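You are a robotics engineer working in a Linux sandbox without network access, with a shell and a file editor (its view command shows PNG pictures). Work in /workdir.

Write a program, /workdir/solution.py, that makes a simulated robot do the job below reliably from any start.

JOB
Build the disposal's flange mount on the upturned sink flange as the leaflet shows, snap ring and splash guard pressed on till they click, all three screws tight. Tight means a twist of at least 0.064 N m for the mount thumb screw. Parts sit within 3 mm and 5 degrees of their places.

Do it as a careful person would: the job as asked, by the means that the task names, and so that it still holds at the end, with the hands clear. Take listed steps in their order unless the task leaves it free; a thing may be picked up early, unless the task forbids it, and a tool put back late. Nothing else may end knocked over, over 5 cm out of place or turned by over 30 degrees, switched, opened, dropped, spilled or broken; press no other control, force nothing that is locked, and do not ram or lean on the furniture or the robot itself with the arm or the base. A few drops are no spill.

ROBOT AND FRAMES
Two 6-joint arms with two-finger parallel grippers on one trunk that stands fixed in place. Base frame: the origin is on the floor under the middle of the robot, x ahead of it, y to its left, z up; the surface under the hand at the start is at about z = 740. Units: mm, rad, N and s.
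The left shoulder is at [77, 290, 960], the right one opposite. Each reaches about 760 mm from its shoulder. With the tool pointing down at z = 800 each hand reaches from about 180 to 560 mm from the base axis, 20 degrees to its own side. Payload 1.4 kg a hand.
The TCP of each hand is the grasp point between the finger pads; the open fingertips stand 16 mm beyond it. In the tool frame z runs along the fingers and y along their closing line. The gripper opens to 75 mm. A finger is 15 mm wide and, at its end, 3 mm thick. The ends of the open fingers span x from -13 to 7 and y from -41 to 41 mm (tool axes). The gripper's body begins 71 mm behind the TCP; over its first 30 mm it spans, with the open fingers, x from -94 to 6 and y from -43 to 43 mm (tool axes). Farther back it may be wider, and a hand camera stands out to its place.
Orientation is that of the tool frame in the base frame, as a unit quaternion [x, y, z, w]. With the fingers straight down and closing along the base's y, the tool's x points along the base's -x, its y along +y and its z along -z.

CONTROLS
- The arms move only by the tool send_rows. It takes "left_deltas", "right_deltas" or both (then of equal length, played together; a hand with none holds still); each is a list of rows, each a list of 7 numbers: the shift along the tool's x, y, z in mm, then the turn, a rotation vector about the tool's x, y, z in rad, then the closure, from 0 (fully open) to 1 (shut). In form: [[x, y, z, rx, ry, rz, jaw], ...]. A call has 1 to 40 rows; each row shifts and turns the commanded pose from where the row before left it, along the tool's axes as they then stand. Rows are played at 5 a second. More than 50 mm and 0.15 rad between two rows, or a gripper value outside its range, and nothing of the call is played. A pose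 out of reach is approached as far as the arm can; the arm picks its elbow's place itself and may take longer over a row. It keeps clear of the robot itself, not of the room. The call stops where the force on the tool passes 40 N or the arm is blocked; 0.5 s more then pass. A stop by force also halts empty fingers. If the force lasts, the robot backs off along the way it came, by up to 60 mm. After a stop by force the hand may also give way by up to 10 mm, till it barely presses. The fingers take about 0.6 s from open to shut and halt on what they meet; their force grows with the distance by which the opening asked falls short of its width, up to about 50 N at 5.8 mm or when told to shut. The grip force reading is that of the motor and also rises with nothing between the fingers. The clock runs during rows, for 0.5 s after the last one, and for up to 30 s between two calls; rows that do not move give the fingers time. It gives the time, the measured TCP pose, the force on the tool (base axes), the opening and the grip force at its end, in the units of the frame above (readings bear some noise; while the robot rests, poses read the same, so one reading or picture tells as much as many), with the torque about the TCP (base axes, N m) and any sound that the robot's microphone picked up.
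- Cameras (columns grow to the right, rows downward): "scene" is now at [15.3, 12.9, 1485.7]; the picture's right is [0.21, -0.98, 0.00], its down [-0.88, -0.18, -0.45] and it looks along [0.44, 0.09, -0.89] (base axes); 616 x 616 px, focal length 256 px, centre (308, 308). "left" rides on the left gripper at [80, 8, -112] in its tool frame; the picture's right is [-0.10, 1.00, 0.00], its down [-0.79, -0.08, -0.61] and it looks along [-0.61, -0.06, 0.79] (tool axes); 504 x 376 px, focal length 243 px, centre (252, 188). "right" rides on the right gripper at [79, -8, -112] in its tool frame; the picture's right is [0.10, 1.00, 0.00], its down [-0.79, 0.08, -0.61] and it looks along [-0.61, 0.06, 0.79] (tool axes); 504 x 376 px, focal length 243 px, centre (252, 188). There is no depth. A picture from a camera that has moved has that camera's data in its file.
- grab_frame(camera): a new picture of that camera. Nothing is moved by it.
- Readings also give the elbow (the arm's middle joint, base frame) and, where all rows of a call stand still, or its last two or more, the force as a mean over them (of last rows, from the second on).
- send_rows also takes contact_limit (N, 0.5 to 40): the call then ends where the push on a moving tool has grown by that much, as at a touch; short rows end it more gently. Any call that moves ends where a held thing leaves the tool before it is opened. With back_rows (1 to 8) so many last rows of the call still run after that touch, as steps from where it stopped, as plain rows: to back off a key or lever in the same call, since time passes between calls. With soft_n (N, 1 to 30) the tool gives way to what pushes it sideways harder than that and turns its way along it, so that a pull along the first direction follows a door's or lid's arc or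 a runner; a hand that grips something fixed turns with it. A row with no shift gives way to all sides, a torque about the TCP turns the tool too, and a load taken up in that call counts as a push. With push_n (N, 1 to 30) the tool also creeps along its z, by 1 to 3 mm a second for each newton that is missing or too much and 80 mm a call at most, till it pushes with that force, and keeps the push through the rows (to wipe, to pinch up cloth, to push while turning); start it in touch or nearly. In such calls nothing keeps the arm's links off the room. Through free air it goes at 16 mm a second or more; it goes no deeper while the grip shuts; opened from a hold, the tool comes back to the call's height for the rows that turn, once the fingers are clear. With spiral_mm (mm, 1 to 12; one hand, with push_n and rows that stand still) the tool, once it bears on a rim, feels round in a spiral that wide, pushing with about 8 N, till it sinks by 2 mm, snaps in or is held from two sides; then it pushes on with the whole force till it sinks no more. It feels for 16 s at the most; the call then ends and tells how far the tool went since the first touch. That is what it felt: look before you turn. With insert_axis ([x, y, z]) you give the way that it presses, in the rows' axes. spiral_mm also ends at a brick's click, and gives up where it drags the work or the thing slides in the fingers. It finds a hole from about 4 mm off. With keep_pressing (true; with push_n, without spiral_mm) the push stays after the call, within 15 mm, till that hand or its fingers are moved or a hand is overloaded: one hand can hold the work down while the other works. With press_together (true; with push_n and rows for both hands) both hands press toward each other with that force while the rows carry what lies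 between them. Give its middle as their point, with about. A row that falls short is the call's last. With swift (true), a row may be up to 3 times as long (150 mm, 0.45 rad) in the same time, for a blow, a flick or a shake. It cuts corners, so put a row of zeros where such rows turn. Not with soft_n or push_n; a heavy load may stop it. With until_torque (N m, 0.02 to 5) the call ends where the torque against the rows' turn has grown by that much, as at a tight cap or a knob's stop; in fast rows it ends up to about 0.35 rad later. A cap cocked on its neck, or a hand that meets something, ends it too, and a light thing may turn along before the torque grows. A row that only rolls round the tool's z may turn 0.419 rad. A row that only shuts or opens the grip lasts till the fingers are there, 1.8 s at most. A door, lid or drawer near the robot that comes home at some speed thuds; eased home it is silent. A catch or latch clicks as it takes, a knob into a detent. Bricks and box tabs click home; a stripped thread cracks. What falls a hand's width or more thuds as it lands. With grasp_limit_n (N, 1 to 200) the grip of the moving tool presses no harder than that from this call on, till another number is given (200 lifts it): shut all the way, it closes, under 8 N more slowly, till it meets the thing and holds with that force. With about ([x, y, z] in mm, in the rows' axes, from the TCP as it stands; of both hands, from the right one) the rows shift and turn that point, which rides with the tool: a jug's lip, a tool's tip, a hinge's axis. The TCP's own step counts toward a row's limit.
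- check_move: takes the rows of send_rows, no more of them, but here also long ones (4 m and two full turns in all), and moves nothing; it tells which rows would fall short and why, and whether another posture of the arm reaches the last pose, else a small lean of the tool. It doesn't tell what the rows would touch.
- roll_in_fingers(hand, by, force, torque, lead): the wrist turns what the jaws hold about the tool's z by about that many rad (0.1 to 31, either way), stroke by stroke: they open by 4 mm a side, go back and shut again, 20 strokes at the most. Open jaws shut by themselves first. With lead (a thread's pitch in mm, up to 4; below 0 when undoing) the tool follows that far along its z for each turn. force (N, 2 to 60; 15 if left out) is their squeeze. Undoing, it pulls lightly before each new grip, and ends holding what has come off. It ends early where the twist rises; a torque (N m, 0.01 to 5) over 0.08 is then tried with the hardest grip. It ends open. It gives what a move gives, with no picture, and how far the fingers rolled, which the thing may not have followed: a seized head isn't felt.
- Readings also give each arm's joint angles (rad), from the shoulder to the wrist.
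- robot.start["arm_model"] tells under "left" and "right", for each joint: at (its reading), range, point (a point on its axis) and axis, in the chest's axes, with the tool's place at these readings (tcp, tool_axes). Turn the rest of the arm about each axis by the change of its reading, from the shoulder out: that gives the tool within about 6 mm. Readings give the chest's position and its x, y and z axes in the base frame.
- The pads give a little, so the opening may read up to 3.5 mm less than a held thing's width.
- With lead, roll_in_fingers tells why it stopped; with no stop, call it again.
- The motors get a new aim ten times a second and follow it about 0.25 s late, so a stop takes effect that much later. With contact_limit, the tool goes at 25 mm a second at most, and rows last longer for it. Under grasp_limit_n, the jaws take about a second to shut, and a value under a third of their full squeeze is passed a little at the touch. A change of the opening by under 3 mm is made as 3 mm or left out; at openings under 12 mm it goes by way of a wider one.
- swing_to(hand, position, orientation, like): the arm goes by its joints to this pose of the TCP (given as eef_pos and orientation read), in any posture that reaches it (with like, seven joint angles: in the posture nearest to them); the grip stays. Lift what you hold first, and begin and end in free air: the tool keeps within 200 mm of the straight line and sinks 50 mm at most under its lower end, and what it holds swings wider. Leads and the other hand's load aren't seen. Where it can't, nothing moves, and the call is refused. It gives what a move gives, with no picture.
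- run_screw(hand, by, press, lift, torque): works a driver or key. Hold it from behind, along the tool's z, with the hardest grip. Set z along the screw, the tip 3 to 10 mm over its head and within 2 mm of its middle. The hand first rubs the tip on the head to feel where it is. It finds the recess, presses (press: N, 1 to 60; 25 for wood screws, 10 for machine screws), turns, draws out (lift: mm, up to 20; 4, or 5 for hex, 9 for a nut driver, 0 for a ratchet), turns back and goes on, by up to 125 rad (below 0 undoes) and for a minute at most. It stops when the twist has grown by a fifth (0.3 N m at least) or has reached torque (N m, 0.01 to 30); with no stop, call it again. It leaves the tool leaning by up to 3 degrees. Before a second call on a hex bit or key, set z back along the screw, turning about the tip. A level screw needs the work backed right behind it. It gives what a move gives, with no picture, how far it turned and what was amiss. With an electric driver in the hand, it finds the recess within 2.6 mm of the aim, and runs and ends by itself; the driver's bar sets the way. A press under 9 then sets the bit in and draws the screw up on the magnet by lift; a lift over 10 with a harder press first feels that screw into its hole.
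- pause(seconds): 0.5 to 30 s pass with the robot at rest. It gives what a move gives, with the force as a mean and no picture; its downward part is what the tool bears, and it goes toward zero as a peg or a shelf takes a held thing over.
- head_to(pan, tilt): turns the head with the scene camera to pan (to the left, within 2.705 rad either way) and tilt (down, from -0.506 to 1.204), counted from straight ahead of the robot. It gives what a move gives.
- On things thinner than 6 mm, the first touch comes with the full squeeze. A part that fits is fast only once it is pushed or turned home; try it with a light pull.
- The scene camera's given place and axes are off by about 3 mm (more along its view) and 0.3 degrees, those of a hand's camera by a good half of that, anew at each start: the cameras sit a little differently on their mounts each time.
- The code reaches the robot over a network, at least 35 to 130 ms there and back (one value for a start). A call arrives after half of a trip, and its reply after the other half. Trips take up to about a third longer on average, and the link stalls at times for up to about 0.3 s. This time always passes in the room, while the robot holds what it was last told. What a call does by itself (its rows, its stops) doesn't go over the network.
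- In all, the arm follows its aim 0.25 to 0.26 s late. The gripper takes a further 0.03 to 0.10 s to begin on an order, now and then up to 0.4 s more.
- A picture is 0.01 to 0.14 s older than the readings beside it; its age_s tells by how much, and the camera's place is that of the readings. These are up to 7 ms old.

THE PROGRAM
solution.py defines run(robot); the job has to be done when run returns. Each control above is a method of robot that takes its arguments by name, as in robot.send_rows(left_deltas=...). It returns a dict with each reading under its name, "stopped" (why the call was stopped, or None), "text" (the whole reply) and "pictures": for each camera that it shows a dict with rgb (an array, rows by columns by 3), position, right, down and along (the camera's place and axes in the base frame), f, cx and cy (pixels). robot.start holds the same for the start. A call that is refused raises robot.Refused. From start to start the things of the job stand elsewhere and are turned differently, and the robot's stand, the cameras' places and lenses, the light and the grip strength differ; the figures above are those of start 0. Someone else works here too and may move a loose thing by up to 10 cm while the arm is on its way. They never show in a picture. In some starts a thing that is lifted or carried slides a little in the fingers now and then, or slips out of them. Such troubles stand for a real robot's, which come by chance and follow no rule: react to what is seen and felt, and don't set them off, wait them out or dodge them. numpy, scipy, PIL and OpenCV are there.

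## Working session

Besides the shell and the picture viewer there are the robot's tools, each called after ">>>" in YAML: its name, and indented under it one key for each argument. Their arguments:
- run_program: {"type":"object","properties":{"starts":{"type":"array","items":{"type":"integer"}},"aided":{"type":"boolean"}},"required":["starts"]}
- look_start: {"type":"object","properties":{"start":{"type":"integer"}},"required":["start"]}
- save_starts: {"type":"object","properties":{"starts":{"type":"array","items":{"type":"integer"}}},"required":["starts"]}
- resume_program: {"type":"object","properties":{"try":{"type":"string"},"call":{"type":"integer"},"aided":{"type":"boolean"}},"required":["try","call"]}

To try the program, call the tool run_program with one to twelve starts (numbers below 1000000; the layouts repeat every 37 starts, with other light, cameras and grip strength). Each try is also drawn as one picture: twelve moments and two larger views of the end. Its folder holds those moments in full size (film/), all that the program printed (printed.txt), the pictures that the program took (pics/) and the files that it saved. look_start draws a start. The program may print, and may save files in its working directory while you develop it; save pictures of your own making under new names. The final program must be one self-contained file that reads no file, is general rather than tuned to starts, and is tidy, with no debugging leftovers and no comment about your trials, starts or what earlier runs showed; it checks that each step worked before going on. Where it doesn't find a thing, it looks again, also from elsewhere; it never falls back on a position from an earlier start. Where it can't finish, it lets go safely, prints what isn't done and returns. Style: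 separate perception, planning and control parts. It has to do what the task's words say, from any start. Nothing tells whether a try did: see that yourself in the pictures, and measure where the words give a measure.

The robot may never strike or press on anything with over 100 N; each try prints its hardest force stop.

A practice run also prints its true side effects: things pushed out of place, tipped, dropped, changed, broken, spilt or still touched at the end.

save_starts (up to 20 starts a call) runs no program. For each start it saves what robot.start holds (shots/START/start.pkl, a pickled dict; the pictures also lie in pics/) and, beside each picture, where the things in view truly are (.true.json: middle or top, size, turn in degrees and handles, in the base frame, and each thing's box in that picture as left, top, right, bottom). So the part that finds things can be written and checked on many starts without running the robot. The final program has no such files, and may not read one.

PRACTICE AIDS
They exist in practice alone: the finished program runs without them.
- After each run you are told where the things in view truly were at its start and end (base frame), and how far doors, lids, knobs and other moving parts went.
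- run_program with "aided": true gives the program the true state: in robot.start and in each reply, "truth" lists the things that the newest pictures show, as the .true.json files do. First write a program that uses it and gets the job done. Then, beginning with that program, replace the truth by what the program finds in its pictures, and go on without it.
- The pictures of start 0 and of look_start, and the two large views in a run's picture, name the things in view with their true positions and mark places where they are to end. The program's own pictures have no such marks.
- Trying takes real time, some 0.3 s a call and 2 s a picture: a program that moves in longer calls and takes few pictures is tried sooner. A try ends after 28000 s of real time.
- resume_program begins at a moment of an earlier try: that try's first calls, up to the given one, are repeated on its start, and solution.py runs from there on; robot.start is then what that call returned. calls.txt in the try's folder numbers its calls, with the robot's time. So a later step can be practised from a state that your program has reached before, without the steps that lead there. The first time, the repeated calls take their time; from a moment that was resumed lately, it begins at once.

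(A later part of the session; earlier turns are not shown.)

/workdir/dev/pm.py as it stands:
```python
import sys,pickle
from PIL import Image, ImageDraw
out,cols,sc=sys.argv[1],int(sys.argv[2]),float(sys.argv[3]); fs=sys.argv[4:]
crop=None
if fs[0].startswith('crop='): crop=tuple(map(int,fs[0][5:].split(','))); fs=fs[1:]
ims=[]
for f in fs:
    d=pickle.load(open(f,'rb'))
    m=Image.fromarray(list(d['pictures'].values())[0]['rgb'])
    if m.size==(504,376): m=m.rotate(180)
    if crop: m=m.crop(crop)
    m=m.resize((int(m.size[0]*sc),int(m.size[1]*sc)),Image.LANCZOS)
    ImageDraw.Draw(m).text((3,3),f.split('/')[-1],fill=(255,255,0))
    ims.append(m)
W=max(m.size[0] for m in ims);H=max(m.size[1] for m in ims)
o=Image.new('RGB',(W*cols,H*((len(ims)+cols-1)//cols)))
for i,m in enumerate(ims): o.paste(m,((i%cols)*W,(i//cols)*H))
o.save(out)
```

View /workdir/m.png

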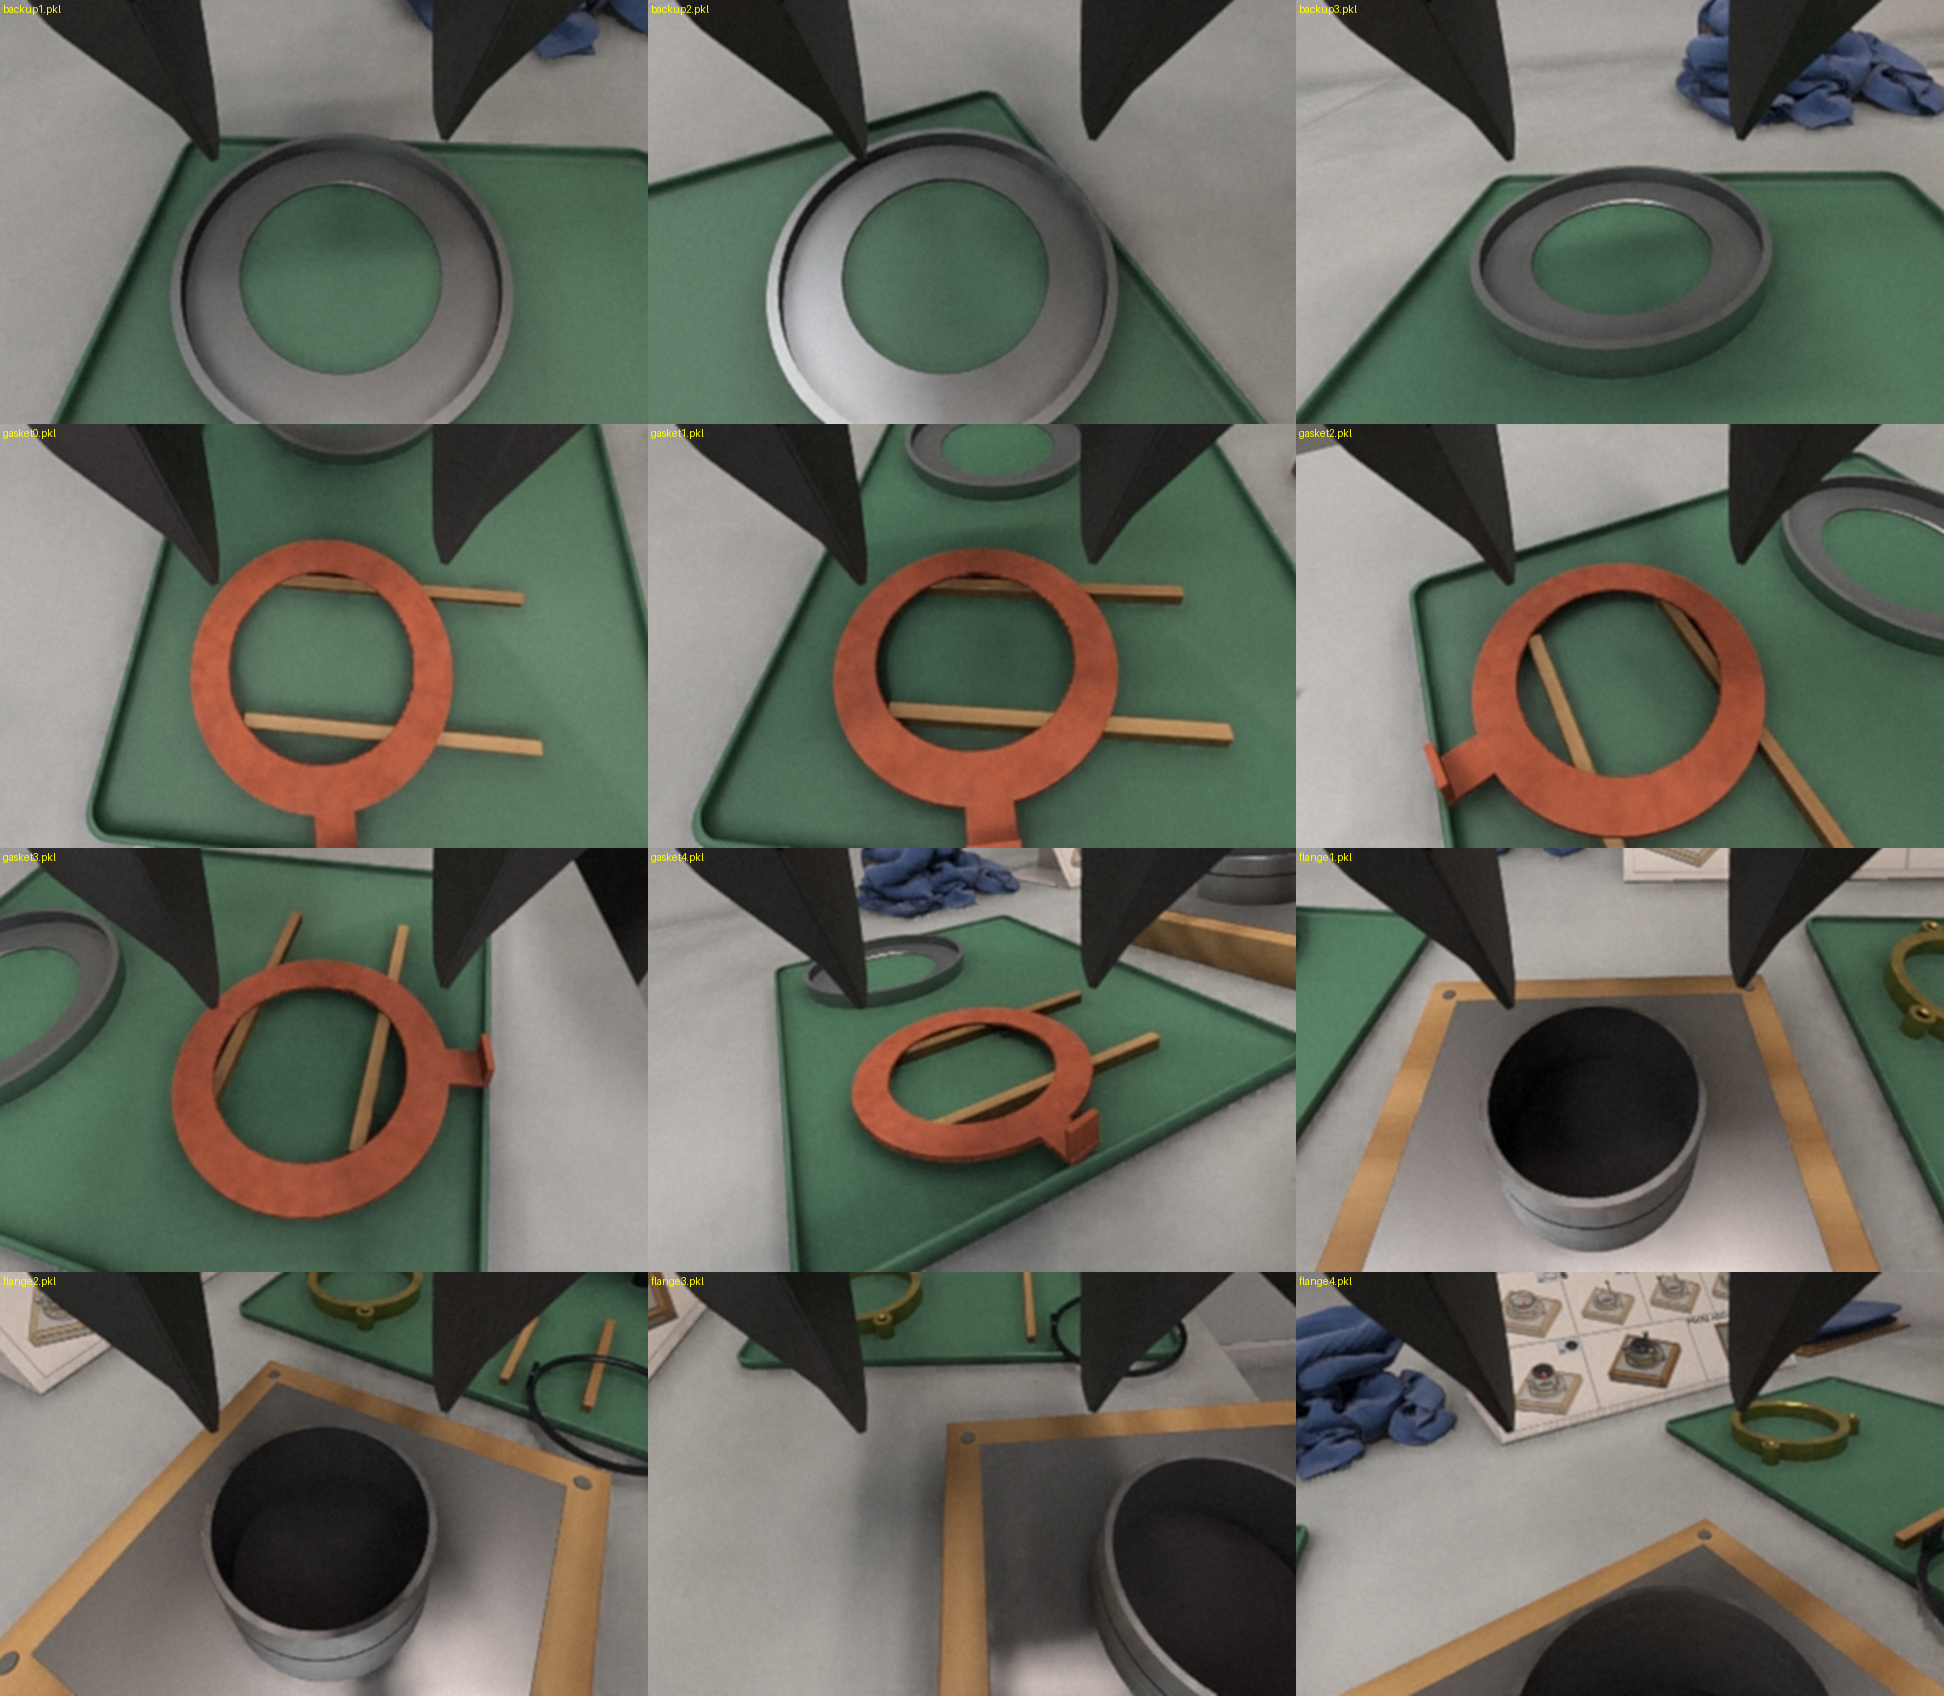

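```bash
cd /workdir; cat > dev/base.py <<'E'
import numpy as np, pickle, json, time
from scipy.spatial.transform import Rotation as Rot
from PIL import Image
np.set_printoptions(precision=2, suppress=True, linewidth=160)
DOWN = np.diag([-1.0, 1.0, -1.0])
def rz(a): return Rot.from_euler('z', a, degrees=True).as_matrix()
def ry(a): return Rot.from_euler('y', a, degrees=True).as_matrix()
def rx(a): return Rot.from_euler('x', a, degrees=True).as_matrix()
def rv(v): return Rot.from_rotvec(v).as_matrix()
def lg(R): return Rot.from_matrix(R).as_rotvec()
def wrap(a): return (a + np.pi) % (2 * np.pi) - np.pi
CAM = {'left': np.array([80., 8, -112]), 'right': np.array([79., -8, -112])}
class Kin:
    def __init__(s, m, chest):
        s.idx = [i for i, a in enumerate(m['axis']) if np.linalg.norm(a) > 0.5]
        s.at = np.array(m['at'])[s.idx]; s.rng = np.array(m['range'])[s.idx]
        s.pt = np.array(m['point'])[s.idx] + chest; s.ax = np.array(m['axis'])[s.idx]
        s.ax /= np.linalg.norm(s.ax, axis=1)[:, None]
        s.tcp = np.array(m['tcp']) + chest; s.R0 = Rot.from_matrix(np.array(m['tool_axes']).T).as_matrix()
        t = np.linalg.lstsq(np.c_[s.ax[4], -s.ax[5]], s.pt[5] - s.pt[4], rcond=None)[0]
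        W = s.pt[4] + t[0] * s.ax[4]
        s.wrist = s.R0.T @ (W - s.tcp)
        n = s.ax[1]; u = np.cross(n, [0, 0, 1.]); s.phi0 = np.arctan2(u[1], u[0])
        pl = lambda v: complex(v @ u, v[2])
        s.sh = pl(s.pt[1] - s.pt[0]); s.l = [pl(s.pt[2] - s.pt[1]), pl(s.pt[3] - s.pt[2]), pl(W - s.pt[3])]
        s.a5 = pl(s.ax[4]); s.n0 = n
    def fk(s, q, jac=False):
        R = np.eye(3); t = np.zeros(3); P = []; A = []
        for i in range(6):
            P.append(R @ s.pt[i] + t); A.append(R @ s.ax[i])
            Ri = rv(s.ax[i] * (q[i] - s.at[i]))
            t = t + R @ (s.pt[i] - Ri @ s.pt[i]); R = R @ Ri
        p = R @ s.tcp + t
        if jac:
            A = np.array(A); P = np.array(P)
            return p, R @ s.R0, np.vstack([np.cross(A, p - P).T, A.T]), P, A
        return p, R @ s.R0
    def ik(s, p, R):
        W = p + R @ s.wrist - s.pt[0]
        phi = np.arctan2(W[1], W[0]); u = np.array([np.cos(phi), np.sin(phi), 0]); n = np.array([-u[1], u[0], 0])
        z = R[:, 2]; z0 = s.R0[:, 2]; u0 = np.cross(s.n0, [0, 0, 1.])
        pitch = -np.angle(complex(z @ u, z[2]) / complex(z0 @ u0, z0[2]))
        P = complex(W @ u, W[2]) - s.sh - s.l[2] * np.exp(-1j * pitch)
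        a, b, d = abs(s.l[0]), abs(s.l[1]), abs(P)
        if d >= a + b - 0.01 or d < 30: return None
        up = np.angle(P) + np.arccos((a * a + d * d - b * b) / (2 * a * d))
        fo = np.angle(P - a * np.exp(1j * up))
        d2 = -wrap(up - np.angle(s.l[0])); d3 = -wrap(fo - np.angle(s.l[1])) - d2; d4 = pitch - d2 - d3
        d1 = wrap(phi - s.phi0) * s.ax[0][2]
        Rw = rv(s.n0 * -pitch) @ rv(s.ax[0] * -d1) @ R
        zz = Rw[:, 2]; a5 = s.ax[4]
        d5 = np.arctan2(np.cross(z0, zz) @ a5, z0 @ zz)
        Rr = rv(a5 * -d5) @ Rw @ s.R0.T
        d6 = lg(Rr) @ s.ax[5]
        q = s.at + [d1, d2, d3, d4, d5, d6]; q[5] = wrap(q[5])
        return q
    def ok(s, p, R, m=0.05):
        q = s.ik(np.array(p, float), R)
        return q is not None and (q > s.rng[:, 0] + m).all() and (q < s.rng[:, 1] - m).all() and 0.45 < q[2] < 2.7
LOG = []
class Arm:
    def __init__(s, robot, side):
        s.r, s.side = robot, side
        s.K = Kin(robot.start['arm_model'][side], np.array(robot.start['chest position']))
        s.read(robot.start)
        s.cp, s.cR = s.p.copy(), s.R.copy()
        s.jaw = min(1, max(0, 1 - s.w / 75))
    def read(s, d):
        s.last = d
        s.p = np.array(d[s.side + '_eef_pos']); s.R = Rot.from_quat(d[s.side + '_orientation']).as_matrix()
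        s.f = np.array(d[s.side + '_contact_force']); s.w = d[s.side + '_gripper_width']; s.q = np.array(d[s.side + '_joint angles'])[s.K.idx]
    def send(s, poses, jaw=None, hold=0, verbose=True, **kw):
        if jaw is not None: s.jaw = jaw
        rows = []; p0, R0 = s.cp, s.cR
        for p, R in poses:
            rows.append([*map(float, R0.T @ (p - p0)), *map(float, lg(R0.T @ R)), float(s.jaw)]); p0, R0 = p, R
        rows += [[0, 0, 0, 0, 0, 0, float(s.jaw)]] * hold
        for i in range(0, len(rows), 40):
            d = s.r.send_rows(**{s.side + '_deltas': rows[i:i + 40]}, **kw)
            s.read(d)
            if d['stopped']: print('STOP', d['stopped']); break
        s.cp, s.cR = p0, R0
        extra = [l for l in d['text'].split('\n') if not l.startswith(('clock', 'left_', 'right_', 'chest', 'head pan', 'left joints allow', 'right joints allow'))]
        if extra: print('   TEXT', extra)
        if d['stopped'] or 'push_n' in kw or 'soft_n' in kw or np.linalg.norm(s.p - s.cp) > 30: s.cp, s.cR = s.p.copy(), s.R.copy()
        qc = s.K.ik(s.cp, s.cR)
        LOG.append(dict(side=s.side, cp=s.cp, cR=s.cR, p=s.p, R=s.R, q=s.q, qc=qc, f=s.f, t=d['clock']))
        if verbose: print(s.side, 'cmd', p0, 'err', s.p - p0, 'rot', np.degrees(lg(s.R @ R0.T)), 'f', s.f, 'w', s.w, 'q', s.q, 'dq', None if qc is None else np.round((s.q - qc) * 1000), 't', d['clock'])
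        return d
    def path(s, p, R, step=40, astep=0.12):
        q0, q1 = s.K.ik(s.cp, s.cR), s.K.ik(p, R)
        w = lg(s.cR.T @ R)
        if np.linalg.norm(w) > 1.5:
            n = int(max(np.abs(q1 - q0).max() / 0.07, np.linalg.norm(p - s.cp) / 25, 1)) + 1
            return [(s.cp + (p - s.cp) * k / n, s.K.fk(q0 + (q1 - q0) * k / n)[1] if k < n else R) for k in range(1, n + 1)]
        n = int(max(1, np.ceil(np.linalg.norm(p - s.cp) / step), np.ceil(np.linalg.norm(w) / astep)))
        return [(s.cp + (p - s.cp) * k / n, s.cR @ rv(w * k / n)) for k in range(1, n + 1)]
    def go(s, p, R=None, step=40, astep=0.12, **kw):
        p = np.array(p, float); R = s.cR if R is None else R
        if not s.K.ok(p, R): print('UNREACHABLE', p); return None
        ps = s.path(p, R, step, astep)
        if not all(s.K.ok(*x, 0.0) for x in ps[1:]): print('PATH UNREACHABLE', p); return None
        return s.send(ps, **kw)
    def hop(s, p, R, z=880):
        if not s.K.ok(p, R): print('UNREACHABLE', p); return None
        if np.linalg.norm(p[:2] - s.cp[:2]) > 60:
            s.go(np.r_[s.cp[:2], max(s.cp[2], z)], verbose=False); s.go(np.r_[p[:2], max(p[2], z)], R, verbose=False)
        return s.go(p, R, hold=1)
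    def shot(s, name=None):
        d = s.r.grab_frame(camera=s.side)
        d.update(side=s.side, p=s.p, R=s.R, q=s.q, cp=s.cp, cR=s.cR, w=s.w, nlog=len(LOG))
        if name: pickle.dump(d, open(name + '.pkl', 'wb'))
        return d
def views(A, name, c, lst, ang=20):
    for j, (yaw, pitch, dist) in enumerate(lst):
        Rt = rz(yaw) @ ry(-pitch) @ DOWN
        ray = Rt @ np.array([-np.sin(np.radians(ang)), 0, np.cos(np.radians(ang))])
        p = np.array(c) - dist * ray - Rt @ CAM[A.side]
        if A.hop(p, Rt): A.shot('%s%d' % (name, j))
def truth(d, name):
    return [t for t in d['truth'] if t['name'] == name]
E
cat > dev/t.py <<'E'
exec(open('dev/base.py').read())
d=pickle.load(open('shots/0/start.pkl','rb'))
rng=np.random.default_rng(0)
for s in ('left','right'):
    K=Kin(d['arm_model'][s],np.array(d['chest position']))
    print(K.wrist,K.sh,np.abs(K.l))
    for i in range(5):
        q=K.at+rng.uniform(-.6,.6,6)
        print(np.round(1000*(K.ik(*K.fk(q))-q),1))
E
python3 dev/t.py
cat > dev/e2.py <<'E'
def run(robot):
    L, R = Arm(robot, 'left'), Arm(robot, 'right')
    T = lambda n: np.array(truth(robot.start, n)[0]['centre'])
    L.go([300, 350, 1000])
    lf = truth(robot.start, 'flange mount leaflet')[0]; a0 = lf['yaw'] + 90
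    n = rz(a0) @ [-0.81, 0.0, 0.586]
    c = T('flange mount leaflet'); u = rz(a0) @ [0, 1, 0]; v = np.cross(n, u)
    if v[2] < 0: v = -v
    R.go([450, -200, 1000], ry(-30) @ DOWN)
    for k, (a, b) in enumerate([(150, 60), (50, 60), (-50, 60), (-150, 60), (-150, -20), (-50, -20), (50, -20), (150, -20), (150, -110), (0, -110), (-130, -110)]):
        tgt = c + a * u + b * v; best = None
        for dist in range(120, 400, 3):
            for pitch in (38, 45, 52, 60):
                Rt = rz(a0 + a / 15) @ ry(-pitch) @ DOWN
                ray = Rt @ np.array([-np.sin(np.radians(19)), 0, np.cos(np.radians(19))])
                p = tgt - dist * ray - Rt @ CAM['right']
                tip = p + Rt @ [0, 0, 16]; body = p + Rt @ [-94, 0, -71]; cam = p + Rt @ CAM['right']
                if (tip - c) @ n > 30 and (body - c) @ n > 30 and tip[2] > 790 and cam[2] > 820 and R.K.ok(p, Rt): best = (p, Rt); break
            if best: break
        print(dist, pitch)
        if best and R.go(*best): R.shot('leaf%d' % k)
    R.go([450, -200, 950], ry(-20) @ DOWN)
    V = [(0, 0, 185), (0, 10, 175), (-60, 10, 175), (60, 10, 175), (0, 35, 200)]
    views(R, 'mount', T('mounting ring') + [0, 0, 5], V)
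    views(R, 'guard', T('splash guard') + [0, 0, 6], [(0, -15, 215), (60, 0, 185), (-60, 10, 185), (-60, 35, 200)])
    sc = sorted([t['centre'] for t in truth(robot.start, 'mount thumb screw')])
    views(R, 'screw', np.array(sc[1]) + [0, 0, 17], [(0, -15, 185), (70, 10, 175), (-60, 10, 175), (-70, 40, 190)])
    views(R, 'snap', T('snap ring'), [(0, -15, 185), (0, 10, 175), (-60, 10, 175), (40, 25, 200), (90, 10, 175)])
    R.go([300, -300, 950], DOWN)
    pickle.dump(LOG, open('log.pkl', 'wb'))
E
cat dev/base.py dev/e2.py > solution.py
```

```text
[ -43.94    0.01 -166.24] (20.01922931774886+40.89999999999998j) [264.04 252.27  74.02]
[ 0.1 -0.   0.  -0.   0.1  0. ]
[ 0.1  0.  -0.   0.  -0.1  0.1]
[ 0.1  0.  -0.   0.1  0.1  0.1]
[ 0.1 -0.   0.   0.   0.1  0. ]
[ 0.2  0.   0.   0.  -0.1  0.1]
[ -44.04   -0.03 -166.29] (20.008472796951082+40.89999999999998j) [263.97 252.26  74.04]
[-0.   0.1 -0.1  0.  -0.  -0. ]
[-0.  0. -0. -0.  0. -0.]
[-0. -0.  0.  0.  0. -0.]
[ 0.   0.1 -0.1  0.  -0.   0. ]
[ 0.   0.1 -0.1  0.   0.   0. ]
```

>>> run_program:
  starts: [26]
  aided: true

```text
start 26: the program ran to its end; ended at 92 s after 65 calls; force stops 0; side effects: none; picture: runs/006_start26/film.png
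truly, at the start (base frame, mm): upturned sink flange middle [390.0, 103.0, 777.0], turned -95.0 degrees; fiber gasket middle [310.0, 367.0, 760.0], turned -94.0 degrees; backup ring middle [468.0, 364.0, 750.0], turned -94.0 degrees; mounting ring middle [463.0, -159.0, 752.0], turned -87.0 degrees; snap ring middle [228.0, -187.0, 759.0], turned -31.0 degrees; mount thumb screw middle [256.0, -286.0, 773.0], turned -87.0 degrees; mount thumb screw middle [306.0, -283.0, 773.0], turned -87.0 degrees; mount thumb screw middle [356.0, -280.0, 773.0], turned -87.0 degrees; splash guard middle [421.0, -274.0, 754.0], turned -87.0 degrees; mounting ring tray middle [377.0, -204.0, 751.0], turned -87.0 degrees; backup ring tray middle [394.0, 369.0, 746.0], turned -94.0 degrees; flange mount leaflet middle [720.0, -164.0, 873.0], turned -92.0 degrees
truly, at the end (base frame, mm): upturned sink flange middle [390.0, 103.0, 777.0], turned -95.0 degrees; fiber gasket middle [310.0, 367.0, 760.0], turned -94.0 degrees; backup ring middle [468.0, 364.0, 750.0], turned -94.0 degrees; mounting ring middle [463.0, -159.0, 752.0], turned -87.0 degrees; snap ring middle [228.0, -187.0, 759.0], turned -31.0 degrees; mount thumb screw middle [256.0, -286.0, 773.0], turned -87.0 degrees; mount thumb screw middle [306.0, -283.0, 773.0], turned -87.0 degrees; mount thumb screw middle [356.0, -280.0, 773.0], turned -87.0 degrees; splash guard middle [421.0, -274.0, 754.0], turned -87.0 degrees; mounting ring tray middle [377.0, -204.0, 751.0], turned -87.0 degrees; backup ring tray middle [394.0, 369.0, 746.0], turned -94.0 degrees
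.   0.93 1.46 1.56 0.07] dq [  4. -18.  16. -11.  10.   3.] t 41.5
right cmd [ 421.93 -256.38  821.84] err [-0.03 -2.22 -4.84] rot [-0.2   0.81 -0.25] f [ 2.3 -0.5 -0.4] w 74.9 q [ 0.2   0.62  1.68  0.86  1.57 -0.84] dq [ -5.  20. -10.   7.   0.  -2.] t 44.3
right cmd [ 430.3  -274.11  823.63] err [-1.7   1.41 -3.43] rot [0.27 1.14 0.78] f [ 1.3  1.2 -0.1] w 74.9 q [0.04 0.53 1.78 0.76 1.72 1.06] dq [  2.  18. -13.  13.  -6. -11.] t 50.9
right cmd [ 410.49 -239.8   828.28] err [-1.69 -2.1  -3.78] rot [0.01 1.09 0.35] f [ 2.5  0.4 -0.5] w 74.9 q [0.33 0.4  2.01 0.61 2.16 1.33] dq [ -8.  11.  -2.   3.  -8. -13.] t 52.7
right cmd [ 337.2  -275.    845.67] err [ 3.3  -0.2   6.03] rot [-0.34 -0.64  0.04] f [-0.5  0.7  1.2] w 74.9 q [0.07 0.55 1.72 1.12 1.56 0.07] dq [  4. -11. -16.  16.   7.   4.] t 58.0
right cmd [ 301.82 -271.1   844.97] err [ 0.18 -1.4  -0.37] rot [-0.3   0.85 -0.2 ] f [ 0.6 -0.8  1. ] w 74.9 q [ 0.17  0.05  2.32  0.7   1.42 -1.04] dq [ -4.  13. -14.  14.   3.   0.] t 61.2
right cmd [ 317.8  -287.44  844.97] err [ 1.   -0.36  0.13] rot [0.34 0.29 0.43] f [ 1.1 -0.2 -1.4] w 74.9 q [-0.    0.1   2.27  0.69  1.72  1.03] dq [ -3.   8. -10.   6.  -6. -12.] t 68.2
right cmd [ 302.56 -250.16  849.98] err [-1.16 -2.84  0.42] rot [0.39 0.33 0.02] f [-0.5 -1.4  0.2] w 74.9 q [0.48 0.1  2.31 0.84 2.25 1.75] dq [-14. -12.   9.  -5.  -9. -18.] t 70.2
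right cmd [ 259.2  -179.    814.67] err [ 3.1  -0.2   4.03] rot [-0.03 -0.99 -0.23] f [-0.7 -0.1  0.8] w 74.9 q [0.4  0.43 2.06 0.88 1.48 0.39] dq [ -1. -18.  -3.   3.   7.   4.] t 77.0
right cmd [ 237.75 -179.    813.97] err [-0.85 -1.   -0.57] rot [-0.01  0.48  0.11] f [1.5 0.7 0.1] w 74.9 q [0.56 0.03 2.5  0.47 1.66 0.55] dq [-4.  4. -2.  4. -5. -6.] t 78.9
right cmd [ 239.8  -191.44  813.97] err [ 1.6   1.74 -0.27] rot [ 0.36 -0.11  0.62] f [ 1.2  0.7 -0.9] w 74.9 q [ 0.47 -0.    2.52  0.6   1.74  1.51] dq [  1.   4.  -4.  -8.  -5. -10.] t 81.6
UNREACHABLE [ 205.63 -195.33  832.3 ]
   TEXT ["right hand out of reach, approached as far as the arm can: row 32 (row 32: the arm would meet the robot's body; short by 1.0 mm and 0.07 rad)"]
right cmd [ 220.   -177.25  813.97] err [ 2.3  -4.45  0.33] rot [ -2.28   1.58 -16.19] f [ 0.3  0.5 -0.3] w 74.9 q [ 0.68  0.01  2.52  0.52  1.48 -0.61] dq [-31.  44. -41.  17.  38. 249.] t 88.8
right cmd [ 300. -300.  950.] err [-28.9 -13.8   1.6] rot [ -1.38   1.26 -14.48] f [-1.8 -0.7  0.2] w 74.9 q [-0.08 -0.04  1.98  1.22  1.59  0.17] dq [ 1. -0. -2.  1. -1.  1.] t 92.2
```

```bash
cd /workdir; R=runs/006_start26; head -30 $R/printed.txt | cut -c1-200; python3 dev/pm.py m.png 3 2.6 crop=130,170,380,376 $R/leaf?.pkl $R/leaf10.pkl;  python3 dev/pm.py m2.png 4 2.0 crop=130,160,380,376 $R/mount?.pkl $R/guard?.pkl $R/screw?.pkl $R/snap?.pkl
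```

```text
left cmd [ 300.  350. 1000.] err [ 0.6  0.  -4.6] rot [0.34 0.8  0.11] f [-1.   0.3 -1.5] w 74.9 q [-0.18  0.07  1.69  1.39  1.57 -0.18] dq [ 5. 14.  5. -6.  9.  9.] t 2.0
right cmd [ 450. -200. 1000.] err [-2.8  4.4 -5.1] rot [-0.17  1.4   0.19] f [2.1 0.9 0.7] w 74.9 q [0.29 0.21 1.56 0.89 1.71 0.26] dq [11. 15. -7. 18. -0. 10.] t 3.6
222 60
right cmd [678.63 -18.73 976.38] err [ 3.77 -5.47  7.02] rot [ 0.79 -1.04 -0.3 ] f [-4.5 -2.7 -0.6] w 74.9 q [0.48 1.07 0.53 0.5  1.86 0.18] dq [-12. -24.  32. -30.  -9.   1.] t 5.9
180 60
right cmd [ 716.51 -108.2   968.36] err [0.89 0.4  3.94] rot [ 0.18 -0.41 -0.04] f [ 0.8  0.4 -0.3] w 74.9 q [0.34 1.12 0.47 0.52 1.84 0.16] dq [  0.   7. -24.  10.   1.   2.] t 7.3
165 60
right cmd [ 728.77 -204.86  965.5 ] err [ 2.63 12.96 -0.1 ] rot [ 0.99 -0.62  1.29] f [3.9 2.  2. ] w 74.9 q [0.21 1.02 0.68 0.39 1.8  0.15] dq [ 14.  19. -27.  -2. -14.   9.] t 8.7
168 60
right cmd [ 723.77 -301.4   966.07] err [ 1.73 11.3  -4.17] rot [ 0.95 -0.39  1.57] f [-2.8 -0.6 -1.2] w 74.9 q [0.06 0.92 0.89 0.29 1.77 0.14] dq [ 12.   3.  14. -21. -21.   7.] t 10.1
168 60
right cmd [ 676.92 -299.77  901.27] err [ -1.62   3.67 -14.97] rot [0.39 1.63 0.6 ] f [ 3.9  0.  -0.6] w 74.9 q [ 0.05  0.78  1.43 -0.07  1.78  0.14] dq [  3.  26.  -5.  10. -11.   4.] t 11.3
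165 60
right cmd [ 681.92 -203.23  900.7 ] err [-1.12 -0.47  8.3 ] rot [ 0.15 -0.99  0.42] f [-3.9 -1.1  0.5] w 74.9 q [ 0.21  0.78  1.36 -0.05  1.83  0.15] dq [ -2. -24.  23. -19.  -5.  -4.] t 12.7
165 60
right cmd [ 684.38 -106.22  900.7 ] err [0.92 0.82 3.6 ] rot [ 0.27 -0.67  0.27] f [-2.4 -1.   0. ] w 74.9 q [0.36 0.91 1.14 0.06 1.86 0.17] dq [  0.  -7.   5. -12.  -2.  -2.] t 14.1
165 60
right cmd [687.18  -9.31 900.7 ] err [ 5.52 -2.19  6.2 ] rot [ 0.38 -0.4  -0.12] f [-5.8 -2.3  0. ] w 74.9 q [0.49 1.16 0.64 0.3  1.87 0.18] dq [ -8.  18. -56.  26.  -6.  -2.] t 15.5
168 52
right cmd [637.96  -6.97 831.89] err [  3.44  -3.13 -10.79] rot [-0.74  0.77  0.21] f [ 2.   1.6 -0.1] w 74.9 q [0.52 1.11 0.98 0.2  1.87 0.24] dq [ -8.  37. -37.  16.  -6. -11.] t 17.1
171 52
right cmd [ 631.08 -152.89  832.87] err [-0.48 -2.81 -6.87] rot [-0.16  1.18 -0.25] f [ 2.9  0.9 -0.9] w 74.9 q [ 0.31  0.84  1.48 -0.03  1.84  0.22] dq [ -5.  17. -16.  21.  -2.   3.] t 18.7
171 52
right cmd [ 628.16 -279.22  832.87] err [ -0.86   2.42 -10.17] rot [-0.09  1.25  0.1 ] f [ 1.8  0.3 -1.1] w 74.9 q [ 0.09  0.77  1.63 -0.12  1.79  0.17] dq [  6.  25. -16.  12.   3.   3.] t 20.3
right cmd [ 450. -200.  950.] err [ 1.7 -3.  -8. ] rot [-0.9   0.77 -0.16] f [1.2 0.  0.9] w 74.9 q [0.26 0.38 1.52 0.92 1.67 0.24] dq [-3. 22. -2. -4. 11. -2.] t 22.3
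right cmd [ 478.73 -151.    818.84] err [ 2.47 -0.7   5.36] rot [ 0.   -0.57  0.23] f [-1.9 -0.2  0.4] w 74.9 q [0.31 0.97 1.02 1.14 1.57 0.31] dq [-0. -7. -9.  5.  3. -4.] t 23.9
right cmd [ 472.75 -151.    811.97] err [-0.05 -0.3  -2.57] rot [-0.04  0.6   0.46] f [ 1.8  0.5 -0.1] w 74.9 q [0.33 0.79 1.39 0.8  1.62 0.32] dq [ -2.  14. -14.  10.  -5.  -7.] t 25.3
right cmd [ 474.8  -163.44  811.97] err [-0.5   2.24 -5.97] rot [0.36 0.82 0.65] f [ 1.  -0.7  0. ] w 74.9 q [0.29 0.78 1.42 0.91 1.73 1.32] dq [  2.  21. -11.  -0.  -9. -10.] t 28.1
right cmd [ 460.95 -146.56  811.97] err [-0.55 -4.34 -5.97] rot [-0.86  0.8  -0.83] f [1.9 0.7 0.6] w 74.9 q [ 0.38  0.76  1.46  0.8   1.47 -0.65] dq [-6. 18. -8.  7.  9.  8.] t 34.9
right cmd [ 428.12 -151.    825.28] err [-0.72 -2.2  -3.58] rot [0.01 0.56 0.36] f [1.6 0.8 0. ] w 74.9 q [0.44 0.35 2.16 0.08 1.81 0.37] dq [ -7.   9.   0.  -0. -11.  -9.] t 37.9
```

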